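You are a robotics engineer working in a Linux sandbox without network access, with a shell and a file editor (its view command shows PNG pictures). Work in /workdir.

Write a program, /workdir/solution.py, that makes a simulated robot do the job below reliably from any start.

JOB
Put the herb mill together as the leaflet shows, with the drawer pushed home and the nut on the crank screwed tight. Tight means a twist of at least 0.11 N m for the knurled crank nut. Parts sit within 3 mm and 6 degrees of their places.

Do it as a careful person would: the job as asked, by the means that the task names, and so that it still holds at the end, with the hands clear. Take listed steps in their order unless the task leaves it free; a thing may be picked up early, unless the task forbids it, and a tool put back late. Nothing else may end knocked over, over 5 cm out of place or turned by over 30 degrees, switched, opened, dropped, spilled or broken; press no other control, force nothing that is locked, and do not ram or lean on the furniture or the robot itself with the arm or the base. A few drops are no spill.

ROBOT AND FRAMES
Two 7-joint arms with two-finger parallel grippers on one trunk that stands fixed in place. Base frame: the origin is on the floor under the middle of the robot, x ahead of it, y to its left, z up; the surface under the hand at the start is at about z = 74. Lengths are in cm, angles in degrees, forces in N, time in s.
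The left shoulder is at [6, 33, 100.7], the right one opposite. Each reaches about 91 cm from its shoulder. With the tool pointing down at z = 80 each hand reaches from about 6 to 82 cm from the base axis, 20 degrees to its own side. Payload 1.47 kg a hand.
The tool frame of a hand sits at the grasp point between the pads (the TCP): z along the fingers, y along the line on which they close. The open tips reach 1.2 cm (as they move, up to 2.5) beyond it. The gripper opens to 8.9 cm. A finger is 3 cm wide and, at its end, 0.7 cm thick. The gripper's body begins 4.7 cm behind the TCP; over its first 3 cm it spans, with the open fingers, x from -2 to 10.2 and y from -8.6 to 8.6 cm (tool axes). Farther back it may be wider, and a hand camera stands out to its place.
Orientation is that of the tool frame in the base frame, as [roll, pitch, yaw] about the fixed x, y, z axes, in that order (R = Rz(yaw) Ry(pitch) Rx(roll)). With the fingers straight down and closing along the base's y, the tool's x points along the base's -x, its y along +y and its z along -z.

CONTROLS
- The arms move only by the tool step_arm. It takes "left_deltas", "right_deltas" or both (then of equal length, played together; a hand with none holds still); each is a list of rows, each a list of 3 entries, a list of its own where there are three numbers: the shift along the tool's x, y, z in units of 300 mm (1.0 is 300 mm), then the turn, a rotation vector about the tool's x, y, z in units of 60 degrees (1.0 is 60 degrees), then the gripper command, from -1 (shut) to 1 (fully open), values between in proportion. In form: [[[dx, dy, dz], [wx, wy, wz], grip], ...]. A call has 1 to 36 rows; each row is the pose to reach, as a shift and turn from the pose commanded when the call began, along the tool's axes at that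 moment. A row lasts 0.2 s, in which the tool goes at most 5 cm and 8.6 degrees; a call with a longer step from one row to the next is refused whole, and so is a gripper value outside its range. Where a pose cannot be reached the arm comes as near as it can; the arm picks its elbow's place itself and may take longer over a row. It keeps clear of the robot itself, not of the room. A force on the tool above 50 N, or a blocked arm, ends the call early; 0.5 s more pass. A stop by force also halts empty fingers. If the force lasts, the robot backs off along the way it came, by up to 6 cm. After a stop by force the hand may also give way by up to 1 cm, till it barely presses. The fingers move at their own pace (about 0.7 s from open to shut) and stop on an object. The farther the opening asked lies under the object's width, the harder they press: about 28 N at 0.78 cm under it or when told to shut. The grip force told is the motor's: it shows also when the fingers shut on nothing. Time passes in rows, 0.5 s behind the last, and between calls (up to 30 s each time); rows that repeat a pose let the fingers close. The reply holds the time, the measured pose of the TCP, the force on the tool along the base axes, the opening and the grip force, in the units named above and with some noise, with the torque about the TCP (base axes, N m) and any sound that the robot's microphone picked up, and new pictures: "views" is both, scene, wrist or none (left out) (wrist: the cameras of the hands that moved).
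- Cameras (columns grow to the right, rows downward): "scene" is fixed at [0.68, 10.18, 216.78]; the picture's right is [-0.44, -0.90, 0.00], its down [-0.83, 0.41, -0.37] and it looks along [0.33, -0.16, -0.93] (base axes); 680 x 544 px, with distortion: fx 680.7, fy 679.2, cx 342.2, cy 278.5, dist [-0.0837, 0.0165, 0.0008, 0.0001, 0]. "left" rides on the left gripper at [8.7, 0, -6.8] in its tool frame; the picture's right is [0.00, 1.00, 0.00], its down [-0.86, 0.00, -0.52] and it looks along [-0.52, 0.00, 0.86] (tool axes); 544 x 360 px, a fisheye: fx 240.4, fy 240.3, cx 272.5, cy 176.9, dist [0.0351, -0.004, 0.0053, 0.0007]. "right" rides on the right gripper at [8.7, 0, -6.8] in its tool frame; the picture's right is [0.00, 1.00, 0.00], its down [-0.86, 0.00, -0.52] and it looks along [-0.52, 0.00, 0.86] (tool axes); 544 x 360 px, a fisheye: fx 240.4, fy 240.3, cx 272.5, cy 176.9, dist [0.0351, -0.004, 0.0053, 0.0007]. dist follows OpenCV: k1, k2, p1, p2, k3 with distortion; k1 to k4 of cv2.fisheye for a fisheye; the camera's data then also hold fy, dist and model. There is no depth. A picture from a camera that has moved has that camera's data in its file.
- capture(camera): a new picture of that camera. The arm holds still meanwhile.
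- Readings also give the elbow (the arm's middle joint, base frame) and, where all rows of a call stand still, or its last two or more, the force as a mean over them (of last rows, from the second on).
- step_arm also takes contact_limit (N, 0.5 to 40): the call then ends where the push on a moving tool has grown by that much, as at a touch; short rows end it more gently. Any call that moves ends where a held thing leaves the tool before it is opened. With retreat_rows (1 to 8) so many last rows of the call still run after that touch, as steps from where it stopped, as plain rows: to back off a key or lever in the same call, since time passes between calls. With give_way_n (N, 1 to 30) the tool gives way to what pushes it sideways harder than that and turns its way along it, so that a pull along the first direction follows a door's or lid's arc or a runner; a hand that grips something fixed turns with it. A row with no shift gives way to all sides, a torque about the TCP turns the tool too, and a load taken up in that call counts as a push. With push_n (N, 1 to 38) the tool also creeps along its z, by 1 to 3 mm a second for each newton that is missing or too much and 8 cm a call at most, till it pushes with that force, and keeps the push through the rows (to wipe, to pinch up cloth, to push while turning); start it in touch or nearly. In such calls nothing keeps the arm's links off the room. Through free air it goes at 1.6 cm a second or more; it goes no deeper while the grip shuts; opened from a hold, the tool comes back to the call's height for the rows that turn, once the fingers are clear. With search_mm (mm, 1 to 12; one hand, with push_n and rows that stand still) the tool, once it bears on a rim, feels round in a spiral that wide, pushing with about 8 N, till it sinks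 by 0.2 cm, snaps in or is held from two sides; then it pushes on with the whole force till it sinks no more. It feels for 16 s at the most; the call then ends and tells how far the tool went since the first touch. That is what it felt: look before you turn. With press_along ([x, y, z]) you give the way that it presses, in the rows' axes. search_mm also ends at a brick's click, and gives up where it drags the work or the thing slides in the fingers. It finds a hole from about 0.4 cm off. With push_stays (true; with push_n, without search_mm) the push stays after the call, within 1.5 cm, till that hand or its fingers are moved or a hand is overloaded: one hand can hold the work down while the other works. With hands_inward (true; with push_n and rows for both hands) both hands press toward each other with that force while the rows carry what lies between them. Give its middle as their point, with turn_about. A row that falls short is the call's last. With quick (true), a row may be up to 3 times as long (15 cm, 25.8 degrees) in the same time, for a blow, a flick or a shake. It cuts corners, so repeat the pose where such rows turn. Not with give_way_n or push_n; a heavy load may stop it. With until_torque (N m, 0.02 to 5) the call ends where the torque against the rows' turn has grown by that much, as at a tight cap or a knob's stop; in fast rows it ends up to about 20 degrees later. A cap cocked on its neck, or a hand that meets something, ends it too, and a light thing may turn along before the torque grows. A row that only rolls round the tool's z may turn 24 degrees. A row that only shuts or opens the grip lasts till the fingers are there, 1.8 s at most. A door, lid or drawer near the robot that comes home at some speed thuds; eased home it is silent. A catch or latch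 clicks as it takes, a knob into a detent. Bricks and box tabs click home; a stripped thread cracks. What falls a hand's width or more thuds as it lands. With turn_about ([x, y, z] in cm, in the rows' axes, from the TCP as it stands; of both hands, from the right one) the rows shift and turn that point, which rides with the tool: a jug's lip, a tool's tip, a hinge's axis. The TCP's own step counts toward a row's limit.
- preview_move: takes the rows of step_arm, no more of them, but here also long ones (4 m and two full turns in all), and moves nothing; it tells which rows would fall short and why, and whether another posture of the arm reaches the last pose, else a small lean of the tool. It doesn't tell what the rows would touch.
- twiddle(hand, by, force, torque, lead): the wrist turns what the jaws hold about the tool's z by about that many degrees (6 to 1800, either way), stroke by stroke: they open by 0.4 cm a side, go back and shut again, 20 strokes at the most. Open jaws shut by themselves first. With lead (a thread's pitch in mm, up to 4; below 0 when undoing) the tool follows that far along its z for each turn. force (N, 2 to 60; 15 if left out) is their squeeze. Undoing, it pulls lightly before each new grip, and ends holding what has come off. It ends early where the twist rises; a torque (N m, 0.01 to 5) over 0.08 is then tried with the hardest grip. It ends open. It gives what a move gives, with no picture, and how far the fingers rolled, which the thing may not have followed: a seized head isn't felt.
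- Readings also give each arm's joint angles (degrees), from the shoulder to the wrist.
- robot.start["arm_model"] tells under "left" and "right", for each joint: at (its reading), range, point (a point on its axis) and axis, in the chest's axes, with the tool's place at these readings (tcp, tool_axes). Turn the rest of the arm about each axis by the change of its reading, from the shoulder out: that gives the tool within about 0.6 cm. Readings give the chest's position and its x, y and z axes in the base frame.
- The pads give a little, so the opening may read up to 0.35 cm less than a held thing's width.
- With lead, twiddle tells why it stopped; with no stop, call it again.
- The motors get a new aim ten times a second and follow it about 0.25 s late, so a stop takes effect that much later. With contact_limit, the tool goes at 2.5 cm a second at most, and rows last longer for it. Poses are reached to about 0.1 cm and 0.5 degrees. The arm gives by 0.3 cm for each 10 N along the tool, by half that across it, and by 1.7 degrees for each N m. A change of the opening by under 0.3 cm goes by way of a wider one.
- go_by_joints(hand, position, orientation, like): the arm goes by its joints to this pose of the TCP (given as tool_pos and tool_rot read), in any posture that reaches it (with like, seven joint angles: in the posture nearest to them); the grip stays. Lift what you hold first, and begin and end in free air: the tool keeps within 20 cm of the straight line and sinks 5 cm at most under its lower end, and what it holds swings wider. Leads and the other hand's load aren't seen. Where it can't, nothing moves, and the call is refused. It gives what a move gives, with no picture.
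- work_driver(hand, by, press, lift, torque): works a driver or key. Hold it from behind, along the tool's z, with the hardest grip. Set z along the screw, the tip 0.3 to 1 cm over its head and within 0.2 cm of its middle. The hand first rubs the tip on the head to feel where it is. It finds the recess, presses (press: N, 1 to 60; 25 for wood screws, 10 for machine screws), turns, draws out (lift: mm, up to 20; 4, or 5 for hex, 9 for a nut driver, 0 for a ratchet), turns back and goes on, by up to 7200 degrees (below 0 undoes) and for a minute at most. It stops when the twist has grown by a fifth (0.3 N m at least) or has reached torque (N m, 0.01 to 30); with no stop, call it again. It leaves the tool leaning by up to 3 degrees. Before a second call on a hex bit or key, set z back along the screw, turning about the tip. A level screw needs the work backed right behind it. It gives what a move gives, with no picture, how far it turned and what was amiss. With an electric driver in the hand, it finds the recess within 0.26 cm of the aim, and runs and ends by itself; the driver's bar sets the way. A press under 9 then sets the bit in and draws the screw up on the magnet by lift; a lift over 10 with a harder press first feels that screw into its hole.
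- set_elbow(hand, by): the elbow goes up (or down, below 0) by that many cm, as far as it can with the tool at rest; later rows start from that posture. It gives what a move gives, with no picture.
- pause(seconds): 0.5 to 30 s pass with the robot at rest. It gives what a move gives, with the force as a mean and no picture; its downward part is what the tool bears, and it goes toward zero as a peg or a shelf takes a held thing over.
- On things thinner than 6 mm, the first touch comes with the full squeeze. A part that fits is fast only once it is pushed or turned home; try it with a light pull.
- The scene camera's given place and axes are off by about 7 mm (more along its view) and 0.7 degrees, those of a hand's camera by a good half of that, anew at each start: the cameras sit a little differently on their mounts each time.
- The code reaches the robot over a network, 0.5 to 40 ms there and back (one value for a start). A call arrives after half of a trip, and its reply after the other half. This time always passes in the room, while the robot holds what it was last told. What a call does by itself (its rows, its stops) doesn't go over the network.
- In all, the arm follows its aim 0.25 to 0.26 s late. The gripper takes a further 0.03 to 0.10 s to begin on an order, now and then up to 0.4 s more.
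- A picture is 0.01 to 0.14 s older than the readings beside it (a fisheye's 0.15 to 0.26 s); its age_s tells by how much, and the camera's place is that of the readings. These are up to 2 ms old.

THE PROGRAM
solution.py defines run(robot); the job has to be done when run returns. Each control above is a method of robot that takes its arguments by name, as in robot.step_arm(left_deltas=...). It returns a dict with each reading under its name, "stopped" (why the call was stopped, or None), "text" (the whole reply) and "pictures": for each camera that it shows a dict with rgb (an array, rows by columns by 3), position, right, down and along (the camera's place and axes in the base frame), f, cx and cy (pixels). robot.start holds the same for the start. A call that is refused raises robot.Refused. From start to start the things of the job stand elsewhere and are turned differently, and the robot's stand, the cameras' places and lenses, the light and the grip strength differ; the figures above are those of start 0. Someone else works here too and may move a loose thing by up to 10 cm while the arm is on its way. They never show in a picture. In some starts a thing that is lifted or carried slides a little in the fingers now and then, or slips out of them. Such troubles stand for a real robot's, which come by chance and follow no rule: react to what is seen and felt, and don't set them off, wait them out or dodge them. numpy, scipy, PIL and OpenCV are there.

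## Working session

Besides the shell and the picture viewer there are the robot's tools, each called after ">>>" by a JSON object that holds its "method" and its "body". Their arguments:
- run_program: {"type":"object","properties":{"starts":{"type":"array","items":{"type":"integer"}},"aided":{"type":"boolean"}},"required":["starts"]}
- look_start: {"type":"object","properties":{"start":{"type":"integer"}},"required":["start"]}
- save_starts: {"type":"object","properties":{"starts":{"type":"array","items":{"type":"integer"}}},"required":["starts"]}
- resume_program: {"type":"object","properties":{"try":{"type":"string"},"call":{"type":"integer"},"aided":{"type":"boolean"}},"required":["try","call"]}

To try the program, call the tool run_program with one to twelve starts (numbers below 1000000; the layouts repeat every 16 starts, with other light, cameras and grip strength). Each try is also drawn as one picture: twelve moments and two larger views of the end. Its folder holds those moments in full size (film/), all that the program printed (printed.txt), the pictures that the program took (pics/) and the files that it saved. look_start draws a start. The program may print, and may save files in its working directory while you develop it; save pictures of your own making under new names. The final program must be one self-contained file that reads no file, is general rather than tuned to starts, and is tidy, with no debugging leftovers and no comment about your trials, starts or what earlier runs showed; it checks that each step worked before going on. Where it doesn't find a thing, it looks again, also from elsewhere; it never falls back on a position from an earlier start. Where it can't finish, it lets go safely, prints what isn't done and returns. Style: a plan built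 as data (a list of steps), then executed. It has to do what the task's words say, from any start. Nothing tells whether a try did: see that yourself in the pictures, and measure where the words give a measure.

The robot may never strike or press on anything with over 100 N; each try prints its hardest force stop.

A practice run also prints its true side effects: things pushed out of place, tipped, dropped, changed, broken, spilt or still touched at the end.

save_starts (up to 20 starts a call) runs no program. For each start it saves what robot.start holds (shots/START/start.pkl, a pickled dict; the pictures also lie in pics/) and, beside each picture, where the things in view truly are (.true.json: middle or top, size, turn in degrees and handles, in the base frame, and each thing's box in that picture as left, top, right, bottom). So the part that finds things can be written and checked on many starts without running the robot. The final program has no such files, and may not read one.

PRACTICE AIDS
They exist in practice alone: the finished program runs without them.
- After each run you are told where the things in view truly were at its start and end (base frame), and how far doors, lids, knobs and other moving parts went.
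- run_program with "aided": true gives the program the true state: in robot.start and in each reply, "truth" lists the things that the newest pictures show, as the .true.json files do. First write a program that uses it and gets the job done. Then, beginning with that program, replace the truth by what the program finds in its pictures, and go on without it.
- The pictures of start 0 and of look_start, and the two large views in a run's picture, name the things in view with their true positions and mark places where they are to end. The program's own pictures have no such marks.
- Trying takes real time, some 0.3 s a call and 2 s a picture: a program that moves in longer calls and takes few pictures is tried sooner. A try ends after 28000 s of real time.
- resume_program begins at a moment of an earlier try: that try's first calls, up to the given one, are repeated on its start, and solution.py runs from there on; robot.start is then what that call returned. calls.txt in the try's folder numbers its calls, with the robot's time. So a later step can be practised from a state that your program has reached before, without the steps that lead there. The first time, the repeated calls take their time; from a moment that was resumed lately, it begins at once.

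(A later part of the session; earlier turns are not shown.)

```bash
cd /workdir && ls -la . src dev && cat src/1_core.py src/2_shapes.py
```

```text
.:
total 52
drwxr-xr-x  8 agent agent  4096 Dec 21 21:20 .
drwxr-xr-x 22 root  root   4096 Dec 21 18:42 ..
drwxr-xr-x  2 agent agent  4096 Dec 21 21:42 dev
drwxr-xr-x  2 agent agent  4096 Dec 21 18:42 pics
drwxr-xr-x 44 agent agent  4096 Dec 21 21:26 runs
drwxr-xr-x 21 agent agent  4096 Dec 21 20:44 shots
-rw-r--r--  1 agent agent 19249 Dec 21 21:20 solution.py
drwxr-xr-x  2 agent agent  4096 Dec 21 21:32 src
drwxr-xr-x  3 agent agent  4096 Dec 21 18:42 start0

dev:
total 164
drwxr-xr-x 2 agent agent 4096 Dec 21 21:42 .
drwxr-xr-x 8 agent agent 4096 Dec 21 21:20 ..
-rw-r--r-- 1 agent agent 2849 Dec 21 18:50 base0.py
-rw-r--r-- 1 agent agent 6016 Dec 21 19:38 base1.py
-rw-r--r-- 1 agent agent  855 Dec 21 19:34 cal.pkl
-rw-r--r-- 1 agent agent 1231 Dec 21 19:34 cal2.pkl
-rw-r--r-- 1 agent agent  437 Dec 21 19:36 cal3.pkl
-rw-r--r-- 1 agent agent 2599 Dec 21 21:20 col1.py
-rw-r--r-- 1 agent agent 1500 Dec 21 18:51 exp1.py
-rw-r--r-- 1 agent agent 1624 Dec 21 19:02 exp2.py
-rw-r--r-- 1 agent agent 1050 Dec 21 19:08 exp3.py
-rw-r--r-- 1 agent agent 2199 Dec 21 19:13 exp4.py
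-rw-r--r-- 1 agent agent 3027 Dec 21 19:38 exp5.py
-rw-r--r-- 1 agent agent 5845 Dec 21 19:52 exp6.py
-rw-r--r-- 1 agent agent 4568 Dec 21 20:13 exp7.py
-rw-r--r-- 1 agent agent 6996 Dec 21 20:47 exp8.py
-rw-r--r-- 1 agent agent 6784 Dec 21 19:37 fit0.py
-rw-r--r-- 1 agent agent 1619 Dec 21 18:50 geo.py
-rw-r--r-- 1 agent agent 1409 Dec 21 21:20 harness.py
-rw-r--r-- 1 agent agent  689 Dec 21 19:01 kin.py
-rw-r--r-- 1 agent agent  802 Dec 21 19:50 lay.py
-rw-r--r-- 1 agent agent  192 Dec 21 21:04 lg.sh
-rw-r--r-- 1 agent agent 1063 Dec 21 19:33 m1.py
-rw-r--r-- 1 agent agent 1364 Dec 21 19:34 m2.py
-rw-r--r-- 1 agent agent 1666 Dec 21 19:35 m3.py
-rw-r--r-- 1 agent agent 1932 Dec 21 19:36 m4.py
-rw-r--r-- 1 agent agent  654 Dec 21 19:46 m5.py
-rw-r--r-- 1 agent agent 3059 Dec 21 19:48 m6.py
-rw-r--r-- 1 agent agent 1047 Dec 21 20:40 m7.py
-rw-r--r-- 1 agent agent  480 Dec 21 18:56 mont.py
-rw-r--r-- 1 agent agent 2486 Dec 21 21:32 off.py
-rw-r--r-- 1 agent agent  897 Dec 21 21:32 t1.py
-rw-r--r-- 1 agent agent 1456 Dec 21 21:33 t2.py
-rw-r--r-- 1 agent agent 1175 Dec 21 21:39 t3.py
-rw-r--r-- 1 agent agent 1327 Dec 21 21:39 t4.py
-rw-r--r-- 1 agent agent 2752 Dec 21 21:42 t5.py

src:
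total 44
drwxr-xr-x 2 agent agent  4096 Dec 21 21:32 .
drwxr-xr-x 8 agent agent  4096 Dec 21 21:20 ..
-rw-r--r-- 1 agent agent  2569 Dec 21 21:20 1_core.py
-rw-r--r-- 1 agent agent  8398 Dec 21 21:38 2_shapes.py
-rw-r--r-- 1 agent agent 11957 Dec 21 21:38 3_vision.py
-rw-r--r-- 1 agent agent  4716 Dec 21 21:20 4_arms.py
"""Puts the herb mill together with two arms and their hand cameras.

Lengths are in cm, angles in degrees and forces in N. A pose is a 4 x 4 matrix in the base frame.
The job is the list PLAN at the end of this file; run() executes it step by step.
"""
from dataclasses import dataclass, field
from functools import lru_cache
from itertools import product

import cv2
import numpy as np

TABLE = 74.0
HANDS = ("left", "right")
SIDE = {"left": 1, "right": -1}
OTHER = {"left": "right", "right": "left"}
UP = np.array([0.0, 0.0, 1.0])


class Setback(Exception):
    """A step did not work out. The plan looks at the table again and repeats the step."""


# ---------------------------------------------------------------------------------------- poses

def shift(x=0.0, y=0.0, z=0.0):
    pose = np.eye(4)
    pose[:3, 3] = x, y, z
    return pose


def turn(x=0.0, y=0.0, z=0.0):
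    """The pose that turns by a rotation vector."""
    pose = np.eye(4)
    pose[:3, :3] = cv2.Rodrigues(np.radians(np.array([x, y, z], float)))[0]
    return pose


def turn_of(pose):
    return np.degrees(cv2.Rodrigues(np.ascontiguousarray(pose[:3, :3]))[0].ravel())


def inverse(pose):
    back = np.eye(4)
    back[:3, :3] = pose[:3, :3].T
    back[:3, 3] = -pose[:3, 3] @ pose[:3, :3]
    return back


def place(pose, points):
    return np.asarray(points, float) @ pose[:3, :3].T + pose[:3, 3]


def origin(pose):
    return pose[:3, 3]


def norm(vectors):
    return np.linalg.norm(vectors, axis=-1)


def wrap(angle, period=360):
    return (angle + period / 2) % period - period / 2


def heading(vector):
    return np.degrees(np.arctan2(vector[1], vector[0]))


def towards(angle):
    return np.array([np.cos(np.radians(angle)), np.sin(np.radians(angle)), 0.0])


def angle_between(a, b):
    return np.degrees(np.arccos(np.clip(a @ b, -1, 1)))


def standing(x, y, yaw=0.0, z=TABLE):
    return shift(x, y, z) @ turn(z=yaw)


def yaw_of(pose):
    return heading(pose[:3, 0])


def tilt_of(pose):
    return angle_between(pose[:3, 2], UP)


def pointing(yaw=0.0, lean=(0.0, 0.0, 0.0)):
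    """A tool that points down with its camera towards yaw, then leans by a level rotation vector."""
    return turn(*lean) @ turn(z=yaw) @ turn(x=180)


def leaning(angle, bearing):
    """The lean that swings the fingers of such a tool towards a bearing."""
    return angle * towards(bearing - 90)


def yaw_and_lean(tool):
    axis = np.cross(-UP, tool[:3, 2])
    lean = axis / max(norm(axis), 1e-9) * angle_between(tool[:3, 2], -UP)
    return yaw_of(turn(*-lean) @ tool), lean


# --------------------------------------------------------------------------------------- shapes

EDGE_SPACING = 0.3


def spread(length, least=2):
    """Evenly spaced fractions of a line or circle."""
    count = max(least, int(length / EDGE_SPACING))
    return (np.arange(count) + 0.5) / count


class Box:
    """A block given by its ranges along x, y and z; a single number stands for plus and minus that."""

    def __init__(self, x, y, z):
        self.low, self.high = np.array([(-v, v) if np.isscalar(v) else v for v in (x, y, z)], float).T

    def holds(self, points, margin=0.0):
        return np.all((points > self.low - margin) & (points < self.high + margin), axis=-1)

    def corners(self):
        return np.array(list(product(*zip(self.low, self.high))))

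    def creases(self):
        for axis, a, b in product(range(3), (self.low, self.high), (self.low, self.high)):
            length = (self.high - self.low)[axis]
            points = np.zeros((len(spread(length)), 3))
            points[:, axis] = self.low[axis] + length * spread(length)
            points[:, axis - 1], points[:, axis - 2] = a[axis - 1], b[axis - 2]
            yield points, np.tile(np.eye(3)[axis], (len(points), 1))

    def outlines(self, eye):
        return ()


class Lathe:
    """A turned solid given by (radius, height) pairs, with an optional bore and a slot along x."""

    def __init__(self, outer, bore=(), pose=np.eye(4), slot=0.0):
        self.outer, self.bore = np.array(outer, float), np.array(bore, float).reshape(-1, 2)
        self.pose, self.back, self.slot = pose, inverse(pose), slot

    def holds(self, points, margin=0.0):
        x, y, z = np.moveaxis(place(self.back, points), -1, 0)
        radius = np.hypot(x, y)
        inside = (z > self.outer[0, 1] - margin) & (z < self.outer[-1, 1] + margin)
        inside &= radius < np.interp(z, self.outer[:, 1], self.outer[:, 0]) + margin
        if len(self.bore):
            inside &= radius > np.interp(z, self.bore[:, 1], self.bore[:, 0]) - margin
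        return inside & (np.abs(y) >= self.slot - margin) if self.slot else inside

    def creases(self):
        for radius, z in np.vstack([self.outer, self.bore]):
            a = 2 * np.pi * spread(2 * np.pi * radius, least=16)
            points = np.c_[radius * np.cos(a), radius * np.sin(a), np.full_like(a, z)]
            along = np.c_[-np.sin(a), np.cos(a), 0 * a]
            kept = np.abs(points[:, 1]) >= self.slot
            yield place(self.pose, points[kept]), along[kept] @ self.pose[:3, :3].T

    def outlines(self, eye):
        """The lines at which the round sides turn away from an eye."""
        eye = place(self.back, eye)
        for (r0, z0), (r1, z1) in zip(self.outer, self.outer[1:]):
            if z1 - z0 < 0.3 or self.slot:
                continue
            cosine = (r0 + (r1 - r0) / (z1 - z0) * (eye[2] - z0)) / max(norm(eye[:2]), 1e-6)
            for side in (1, -1) if abs(cosine) < 1 else ():
                out = towards(heading(eye) + side * np.degrees(np.arccos(cosine)))
                a, b = place(self.pose, [r0 * out + z0 * UP, r1 * out + z1 * UP])
                t = spread(z1 - z0)[:, None]
                yield a + t * (b - a), np.tile((b - a) / norm(b - a), (len(t), 1))


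class Shape:
    """A union of solids with the edges that a camera can see on it."""
    RAY = np.r_[0.12:5:0.14, 5:16:0.45]

    def __init__(self, *solids):
        self.solids = solids
        points, along = (np.vstack(column) for column in zip(*(e for s in solids for e in s.creases())))
        across = np.cross(along, [0.53, 0.31, 0.79])
        across /= norm(across)[:, None]
        a = np.arange(16)[:, None, None] * np.pi / 8
        ring = points + 0.07 * (np.cos(a) * across + np.sin(a) * np.cross(along, across))
        filled = self.holds(ring).sum(axis=0)
        sharp = (filled > 1) & (filled < 15) & (np.abs(filled - 8) > 1)
        self.points, self.along = points[sharp], along[sharp]
        self.low, self.high = points.min(axis=0), points.max(axis=0)
        self.middle = (self.low + self.high) / 2

    def holds(self, points, margin=0.0):
        return np.any([solid.holds(points, margin) for solid in self.solids], axis=0)

    def edges(self, eye):
        lines = [(self.points, self.along)] + [e for solid in self.solids for e in solid.outlines(eye)]
        return tuple(np.vstack(column) for column in zip(*lines))

    def hides(self, points, eye):
        """Which of the points this shape covers from an eye, all in the shape's own frame."""
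        way = (eye - points) / norm(eye - points)[:, None]
        with np.errstate(divide="ignore", invalid="ignore"):
            walls = (np.array([self.low, self.high])[:, None] - points) / way
        enter, leave = np.maximum(walls.min(axis=0).max(axis=1), 0), walls.max(axis=0).min(axis=1)
        hidden = enter < np.minimum(leave, norm(eye - points))
        steps = self.RAY[self.RAY < norm(self.high - self.low)]
        rays = points[hidden, None] + way[hidden, None] * (enter[hidden, None] + steps)[..., None]
        hidden[hidden] = self.holds(rays, -0.03).any(axis=1)
        return hidden

    @lru_cache(maxsize=None)
    def skin(self, spacing):
        """Points all over the surface."""
        axes = [np.linspace(a + 0.01, b - 0.01, int((b - a) / spacing) + 2) for a, b in zip(self.low, self.high)]
        grid = np.stack(np.meshgrid(*axes, indexing="ij"), axis=-1)
        full = np.pad(self.holds(grid, 0.04), 1)
        buried = np.all([np.roll(full, by, axis) for by in (1, -1) for axis in range(3)], axis=0)
        return grid[(full & ~buried)[1:-1, 1:-1, 1:-1]]


def square_tube(outside, inside, z):
    return [Box(outside, (inside, outside), z), Box(outside, (-outside, -inside), z),
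            Box((inside, outside), inside, z), Box((-outside, -inside), inside, z)]


BODY, DRAWER, RING, SPINDLE = "body", "drawer", "ring burr", "spindle"
HOPPER, COVER, CRANK, NUT = "hopper", "cover", "crank", "nut"
STAND, BOARD, LEAFLET = "stand", "board", "leaflet"
BOARD_FLOOR, BOARD_RIM = 0.8, 1.1

# Each origin is at the foot. The body's mouth and the drawer's knob face -y, the crank's arm is along x.
SHAPES = {
    BODY: Shape(Box(6.6, 6.6, (0, 1.2)), Box(5.18, 5.18, (1.2, 7)), Box(5.45, 5.45, (7, 9)),
                Lathe([(2.78, 9), (2.78, 9.7)], [(2.35, 9), (2.35, 9.7)], slot=0.5)),
    DRAWER: Shape(Box(3.6, (-3.66, -2.91), (0, 4.4)), Box(2.42, (-2.91, 5.55), (0, 0.37)),
                  Box((2.42, 2.8), (-2.91, 6.1), (0, 3.86)), Box((-2.8, -2.42), (-2.91, 6.1), (0, 3.86)),
                  Box(2.42, (5.55, 6.1), (0, 3.86)),
                  Lathe([(0.48, 3.66), (0.48, 4.77), (0.93, 4.78), (0.93, 6.1)], pose=shift(z=2.15) @ turn(x=90))),
    RING: Shape(Lathe([(2.25, 0), (2.25, 2.2)], [(1.6, 0), (1.75, 2.2)]),
                Box((2.2, 2.85), 0.35, (0, 0.58)), Box((-2.85, -2.2), 0.35, (0, 0.58))),
    SPINDLE: Shape(Lathe([(0.48, 0), (0.48, 2)]), Lathe([(1.45, 2), (1.45, 2.2), (0.7, 4.1)]),
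                   Lathe([(0.6, 4.1), (0.6, 10.74)]), Box(0.41, 0.41, (10.74, 11.67)),
                   Lathe([(0.3, 11.67), (0.3, 12.9)])),
    HOPPER: Shape(Lathe([(2.67, 0), (2.67, 1.45), (2.95, 2.6), (2.95, 5.6)],
                        [(2.42, 0), (2.42, 1), (1.84, 1.01), (1.84, 1.4), (2.3, 1.41), (2.75, 2.6), (2.75, 5.6)])),
    COVER: Shape(Lathe([(2.6, 0), (2.6, 0.45), (2.95, 0.46), (2.95, 1), (1.3, 1.01), (1.3, 2.4)],
                       [(0.63, 0), (0.63, 2.4)])),
    CRANK: Shape(*square_tube(1.08, 0.48, (0, 0.8)), Box((1.08, 8), 0.72, (0, 0.3)),
                 Lathe([(1, 0.3), (1.2, 1), (1.2, 3.3), (0.8, 3.8)], pose=shift(x=7.35))),
    NUT: Shape(Lathe([(1, 0), (1, 0.45), (1.4, 0.46), (1.4, 1.55), (1.22, 1.8)])),
    STAND: Shape(Box(2, 2, (0, 2.2))),
    BOARD: Shape(Box(13.5, 10, (0, BOARD_RIM))),
}

FULL_OPENING = 8.9


def tip(width):
    """How far the finger tips reach beyond the TCP at an opening."""
    return float(np.interp(width, [0.35, 1.46, 3, 4.5, 6, 7.46, 8.9], [2.48, 2.54, 2.5, 2.35, 2.1, 1.74, 1.24]))


def finger_blocks(width):
    """Both fingers with their linkage, in the tool frame."""
    half, end = width / 2, tip(width)
    sizes = [(1.5, 0.8, (end - 3.3, end)), (1.6, 2.0, (end - 4.8, end - 3.3)), (1.7, 4.2, (-4.7, end - 4.8))]
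    return [Box(x, sorted((side * half, side * (half + thick))), z) for x, thick, z in sizes for side in (1, -1)]
```

```bash
cd /workdir && cat src/3_vision.py src/4_arms.py
```

```text
# --------------------------------------------------------------------------------------- vision

MOUNT = np.array([[0, -0.8558, -0.5173, 8.68], [1, 0, 0, 0], [0, -0.5173, 0.8558, -6.76], [0, 0, 0, 1]])
IMAGE_CIRCLE, LAST_ROW = 262, 322


class View:
    """A picture from a hand camera. mounts holds the cameras' poses on the tools, as calibrated."""

    def __init__(self, picture, hand, tool, width, mounts):
        self.lens, self.hand, self.tool, self.width, self.mounts = picture, hand, tool, width, mounts
        self.image = cv2.GaussianBlur(picture["rgb"].astype(np.float32), (0, 0), 0.6)
        rows, columns = np.indices(self.image.shape[:2])
        self.framed = (np.hypot(columns - picture["cx"], rows - picture["cy"]) < IMAGE_CIRCLE)
        self.framed &= (rows > 4) & (rows < LAST_ROW)
        self.framed[:, [0, -1]] = False
        self.fingers = [place(tool, block.corners()) for block in finger_blocks(width)]

    @property
    def eye(self):
        return self.tool @ self.mounts[self.hand]

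    def project(self, points):
        x, y, z = np.moveaxis(place(inverse(self.eye), points), -1, 0)
        radius = np.maximum(np.hypot(x, y), 1e-9)
        off_axis = np.minimum(np.arctan2(radius, z), 1.5)
        scale = off_axis * np.polyval([*self.lens["dist"][::-1], 1], off_axis ** 2) / radius
        return np.stack([self.lens["f"] * scale * x + self.lens["cx"],
                         self.lens["fy"] * scale * y + self.lens["cy"]], axis=-1)

    def covered_by(self, clouds):
        """The pixels taken up by convex things, each given as points."""
        mask = np.zeros(self.framed.shape, np.uint8)
        for points in clouds:
            hull = cv2.convexHull(self.project(points).round().astype(np.int32))
            cv2.fillConvexPoly(mask, hull, 1)
            cv2.polylines(mask, [hull], True, 1, 5)
        return mask > 0

    def shows(self, points):
        """Which points lie in the picture and are not behind the fingers."""
        height, width = self.framed.shape
        columns, rows = np.clip(self.project(points).round().astype(int), 0, [width - 1, height - 1]).T
        beside = np.abs(place(inverse(self.tool), points)[:, 1]) > self.width / 2 - 0.05
        return self.framed[rows, columns] & ~(beside & self.covered_by(self.fingers)[rows, columns])

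    def colours(self, pixels):
        pixels = pixels.astype(np.float32)
        return cv2.remap(self.image, pixels[..., 0], pixels[..., 1], cv2.INTER_CUBIC)

    def seek_edges(self, pixels, normals, reach):
        """Looks across each expected edge for a real one: how far off it is and how clear, 0 to 1."""
        steps = np.arange(-reach - 1, reach + 1.01, 0.5)
        line = pixels[:, None] + normals[:, None] * steps[:, None]
        along = normals[:, None, ::-1] * [1, -1]
        profile = sum(self.colours(line + k * along) for k in (-1, 0, 1)) / 3
        slope = norm(profile[:, 2:] - profile[:, :-2]) / (profile.mean(axis=(1, 2))[:, None] + 25)
        before, middle, after = slope[:, :-2], slope[:, 1:-1], slope[:, 2:]
        steps = steps[2:-2]
        merit = np.minimum(middle, 0.25) ** 0.7 * np.exp(-0.5 * (steps / (0.6 * reach)) ** 2)
        merit *= (middle > before) & (middle >= after)
        best = np.arange(len(pixels)), merit.argmax(axis=1)
        bend = np.minimum(before[best] - 2 * middle[best] + after[best], -1e-6)
        clarity = np.clip((middle[best] - 0.03) / 0.1, 0, 1) * (merit[best] > 0)
        return (steps[best[1]] + 0.25 * (before[best] - after[best]) / bend) * (clarity > 0), clarity

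    def match(self, shape, pose, reach, covers=()):
        """The shape's visible edge points, with how each one's picture moves across its edge."""
        eye = origin(self.eye)
        local, along = shape.edges(place(inverse(pose), eye))
        points, along = place(pose, local), along @ pose[:3, :3].T
        seen = self.shows(points)
        for other, at in [(shape, pose), *covers]:
            seen[seen] = ~other.hides(place(inverse(at), points[seen]), place(inverse(at), eye))
        points, along = points[seen], along[seen]
        pixels = self.project(points)
        moves = np.stack([self.project(points + 0.01 * axis) - pixels for axis in np.eye(3)], axis=1) / 0.01
        tangents = np.einsum("ni,nij->nj", along, moves)
        kept = norm(tangents) > 0.3 * self.lens["f"] / norm(points - eye)
        if not kept.any():
            return np.zeros((0, 3)), np.zeros((0, 3)), np.zeros(0), np.zeros(0)
        normals = tangents[kept, ::-1] * [-1, 1] / norm(tangents[kept])[:, None]
        gradients = np.einsum("nij,nj->ni", moves[kept], normals)
        return (points[kept], gradients, *self.seek_edges(pixels[kept], normals, reach))


def nudged(pose, change):
    return pose @ shift(*change[:3]) @ turn(*change[3:])


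def fit(views, shape, pose, slack, reaches=(5, 3, 2, 2), covers=(), pivot=None, mount_slack=None):
    """Moves a shape until its edges lie on those in the views.

    slack is the doubt about the pose: three shifts and three turns about the pivot. With mount_slack
    the cameras' mounts are corrected too. Returns the pose and the share of its edges that were found.
    """
    def effect(points, gradients, frame):
        turning = np.radians(np.cross(points - origin(frame), gradients))
        return np.c_[gradients @ frame[:3, :3], turning @ frame[:3, :3]]

    pivot = shift(*origin(pose)) if pivot is None else pivot
    offset, mounts = inverse(pivot) @ pose, views[0].mounts
    first_mounts = dict(mounts)
    doubts = np.r_[slack, mount_slack, mount_slack] if mount_slack else np.array(slack)
    stiffness, state, support = 0.3 / np.maximum(doubts, 1e-4) ** 2, np.zeros(len(doubts)), 0.0
    for reach in reaches:
        rows, gaps, clarities = [], [], []
        for view in views:
            points, gradients, gap, clarity = view.match(shape, pose, reach, covers)
            row = effect(points, gradients, nudged(pivot, state[:6]))
            if mount_slack:
                row = np.hstack([row] + [-effect(points, gradients, view.eye) * (view.hand == h) for h in HANDS])
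            rows.append(row), gaps.append(gap), clarities.append(clarity)
        rows, gaps, clarities = np.vstack(rows), np.concatenate(gaps), np.concatenate(clarities)
        if len(gaps) < 12:
            return pose, 0.0
        change = np.zeros(len(state))
        for _ in range(8):
            weights = clarities ** 2 / (1 + ((gaps - rows @ change) / (0.2 * reach)) ** 2)
            change = np.linalg.solve(rows.T @ (rows * weights[:, None]) + np.diag(stiffness),
                                     rows.T @ (weights * gaps) - stiffness * state)
        state += change
        pose = nudged(pivot, state[:6]) @ offset
        if mount_slack:
            mounts.update({h: nudged(first_mounts[h], c) for h, c in zip(HANDS, state[6:].reshape(2, 6))})
        support = np.mean(clarities * np.exp(-0.5 * ((gaps - rows @ change) / 0.8) ** 2))
    return pose, support


CELL, CORNER, GRID = 0.25, np.array([16.0, -72.0]), (352, 592)
LEVEL, DIRECTIONS, BORDER = 0.4, 8, 96


def cells_of(points):
    """Row and column in the maps of the table."""
    cells = np.round((np.asarray(points)[..., :2] - CORNER) / CELL).astype(int)
    return tuple(np.moveaxis(np.clip(cells, 0, np.array(GRID) - 1), -1, 0))


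def disc(radius):
    size = 2 * int(round(radius / CELL)) + 1
    return cv2.getStructuringElement(cv2.MORPH_ELLIPSE, (size, size))


class Overview:
    """Several views laid over each other on level planes, in which things are sought by their edges."""

    def __init__(self, views, solid=()):
        self.views, self.levels, self.directed = views, {}, {}
        self.masks = [np.float32(view.framed & ~view.covered_by([*view.fingers, *solid])) for view in views]

    def flattened(self, z):
        """Each view's colours on the plane at a height, with a weight for how well it sees there."""
        rows, columns = np.indices((GRID[0] // 8, GRID[1] // 8)) * 8 + 3.5
        points = np.stack([CORNER[0] + CELL * rows, CORNER[1] + CELL * columns, np.full_like(rows, z)], axis=-1)
        for view, mask in zip(self.views, self.masks):
            sight = origin(view.eye) - points
            coarse = np.dstack([view.project(points), (sight[..., 2] / norm(sight)) ** 3]).astype(np.float32)
            x, y, weight = cv2.split(cv2.resize(coarse, GRID[::-1]))
            yield (cv2.remap(view.image, x, y, cv2.INTER_LINEAR, borderMode=cv2.BORDER_REPLICATE),
                   weight * cv2.remap(mask, x, y, cv2.INTER_NEAREST))

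    def edge_map(self, level, direction):
        """How clearly an edge runs in one direction on one level; edges across it count against it."""
        if level not in self.levels:
            total, weights = 0, 0.3
            for colours, weight in self.flattened(TABLE + level * LEVEL):
                light = np.log(colours + 25)
                dx, dy = (cv2.Sobel(light, cv2.CV_32F, *order, scale=1 / 8) for order in ((0, 1), (1, 0)))
                xx, xy, yy = (cv2.transform(a * b, np.ones((1, 3))) for a, b in ((dx, dx), (dx, dy), (dy, dy)))
                total = total + np.array([yy - xx, -2 * xy]) * weight / (xx + yy + 0.08 ** 2)
                weights = weights + weight
            self.levels[level] = total / weights
        if (level, direction) not in self.directed:
            cosine, sine, _ = towards(360 * direction / DIRECTIONS).tolist()
            self.directed[level, direction] = np.pad(cosine * self.levels[level][0] + sine * self.levels[level][1], BORDER)
        return self.directed[level, direction]

    def outline_terms(self, shape, pose):
        """The maps and offsets that score a shape's level edges, as seen from above."""
        eye = place(inverse(pose), origin(pose) + 200 * UP)
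        points, along = shape.edges(eye)
        kept = (np.abs(along @ pose[2, :3]) < 0.4) & ~shape.hides(points, eye)
        points, along = place(pose, points[kept]), along[kept] @ pose[:3, :3].T
        every = len(points) // 120 + 1
        return [(self.edge_map(round((point[2] - TABLE) / LEVEL), round(heading(way) * DIRECTIONS / 180) % DIRECTIONS),
                 point[:2]) for point, way in zip(points[::every], along[::every])]

    def search(self, poses, terms, allowed, count):
        """Slides each pose over the table and returns the best few places as (score, pose)."""
        best, which = np.full(GRID, -1, np.float32), np.zeros(GRID, int)
        for index, pose in enumerate(poses):
            score, summands = np.zeros(GRID, np.float32), terms(pose)
            for chart, offset in summands:
                row, column = BORDER + np.round(offset / CELL).astype(int)
                score += chart[row:row + GRID[0], column:column + GRID[1]]
            score /= len(summands)
            which[score > best] = index
            np.maximum(best, score, out=best)
        best[~allowed] = -1
        peaks = np.argwhere((best == cv2.dilate(best, np.ones((13, 13)))) & (best > 0.05))
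        peaks = sorted(map(tuple, peaks), key=lambda cell: -best[cell])[:count]
        return [(best[cell], shift(*CORNER + CELL * np.array(cell)) @ poses[which[cell]]) for cell in peaks]

    def search_shape(self, shape, poses, allowed, count):
        return self.search(poses, lambda pose: self.outline_terms(shape, pose), allowed, count)

    def foreign(self):
        """How much each spot differs in hue from the table top, from 0 to 1."""
        colours, weights = map(np.array, zip(*self.flattened(TABLE)))
        hues = (colours[..., 0] - colours[..., 2]) / (colours.sum(axis=-1) + 10)
        for hand in {view.hand for view in self.views}:
            own = [view.hand == hand for view in self.views]
            hues[own] /= np.percentile(hues[own][weights[own] > 0.4], 75)
        differences = np.clip(3 * np.abs(hues - 1) - 1.2, 0, 1)
        return ((weights * differences).sum(axis=0) + 0.02) / (weights.sum(axis=0) + 0.02)


# ----------------------------------------------------------------------------------------- arms

SHOULDER = {"left": np.array([6.0, 33.0, 100.7]), "right": np.array([6.0, -33.0, 100.7])}
HAND_LENGTH, WRIST_OFFSET, ARM_LENGTH = 24.7, 7.6, 62.8
MAX_TWIST = 125
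REST = {hand: shift(33, 44 * SIDE[hand], 104) @ pointing() for hand in HANDS}


def bearing(hand, point):
    return heading(point - SHOULDER[hand])


def twist(hand, tool):
    """How far the camera is turned from the direction in which the arm stretches."""
    return wrap(yaw_and_lean(tool)[0] - bearing(hand, origin(tool)))


def stretch(hand, tool):
    """The distance from the shoulder to the wrist."""
    arm = origin(tool) - HAND_LENGTH * tool[:3, 2] - SHOULDER[hand]
    along = arm @ tool[:3, 2]
    return np.hypot(along, norm(arm - along * tool[:3, 2]) - WRIST_OFFSET)


def reachable(hand, tool, rise=0.0):
    return stretch(hand, shift(z=rise) @ tool) < ARM_LENGTH and abs(twist(hand, tool)) < MAX_TWIST


class Arms:
    """Moves the two hands by absolute poses and keeps their latest readings."""

    def __init__(self, robot):
        self.robot = robot
        self.reading = robot.start
        self.aim = {hand: self.pose(hand) for hand in HANDS}
        self.grip = {hand: self.width(hand) for hand in HANDS}

    def pose(self, hand):
        roll, pitch, yaw = self.reading[f"{hand}_tool_rot"]
        return shift(*self.reading[f"{hand}_tool_pos"]) @ turn(z=yaw) @ turn(y=pitch) @ turn(x=roll)

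    def width(self, hand):
        return self.reading[f"{hand}_grip_width"]

    def between(self, hand, start, goal, step, swing):
        """Poses from start to goal; the wrist turns the way round that its range allows."""
        wrist = SIDE[hand] * self.reading[f"{hand}_joint angles"][6]
        twist_a, twist_b = wrist + wrap(twist(hand, start) - wrist), twist(hand, goal)
        if abs(twist_a) < 170 and abs(wrap(twist_b - twist_a)) < 10:
            twist_b = twist_a + wrap(twist_b - twist_a)
        yaw_a, yaw_b = twist_a + bearing(hand, origin(start)), twist_b + bearing(hand, origin(goal))
        lean_a, lean_b = yaw_and_lean(start)[1], yaw_and_lean(goal)[1]
        tipping = norm(lean_b - lean_a)
        rolling = abs(yaw_b - yaw_a) + 0.35 * tipping
        line = origin(goal) - origin(start)
        count = int(np.ceil(max(norm(line) / step, np.hypot(tipping, rolling) / swing, 1)))
        return [shift(*origin(start) + t * line)
                @ pointing(yaw_a + t * (yaw_b - yaw_a), lean_a + t * (lean_b - lean_a))
                for t in np.arange(1, count + 1) / count]

    def play(self, paths, **options):
        """Runs one list of poses for each hand given. Returns why it stopped early, or None."""
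        count = max(len(path) for path in paths.values())
        for first in range(0, count, 36):
            rows, ends = {}, {}
            for hand, path in paths.items():
                poses = [path[min(i, len(path) - 1)] for i in range(first, min(first + 36, count))]
                grip = float(np.clip(2 * self.grip[hand] / FULL_OPENING - 1, -1, 1))
                steps = [inverse(self.aim[hand]) @ pose for pose in poses]
                rows[f"{hand}_deltas"] = [[(origin(step) / 30).tolist(), (turn_of(step) / 60).tolist(), grip]
                                          for step in steps]
                ends[hand] = poses[-1]
            self.reading = self.robot.step_arm(**rows, **options)
            stopped = self.reading["stopped"]
            for hand in paths:
                short = f"{hand} hand out of reach" in self.reading["text"]
                yielded = "push_n" in options or "give_way_n" in options
                self.aim[hand] = self.pose(hand) if stopped or short or yielded else ends[hand]
            if stopped:
                return stopped
        return None

    def move(self, hand, goal, step=4.0, swing=8.0, hold=0, **options):
        path = self.between(hand, self.aim[hand], goal, step, swing)
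        return self.play({hand: path + hold * [goal]}, **options)

    def nudge(self, hand, by, **options):
        return self.move(hand, shift(*by) @ self.aim[hand], **options)

    def set_grip(self, hand, width):
        self.grip[hand] = width
        self.play({hand: [self.aim[hand]]})

    def home_in(self, hand, goal, lever, axis):
        """Repeats small moves until a point that rides with the tool is on its line."""
        for _ in range(6):
            self.move(hand, goal, step=1.5)
            error = place(self.pose(hand), lever) - place(goal, lever)
            error -= axis * (error @ axis)
            if norm(error) < 0.05:
                break
            self.aim[hand] = shift(*error / 2) @ self.aim[hand]
```

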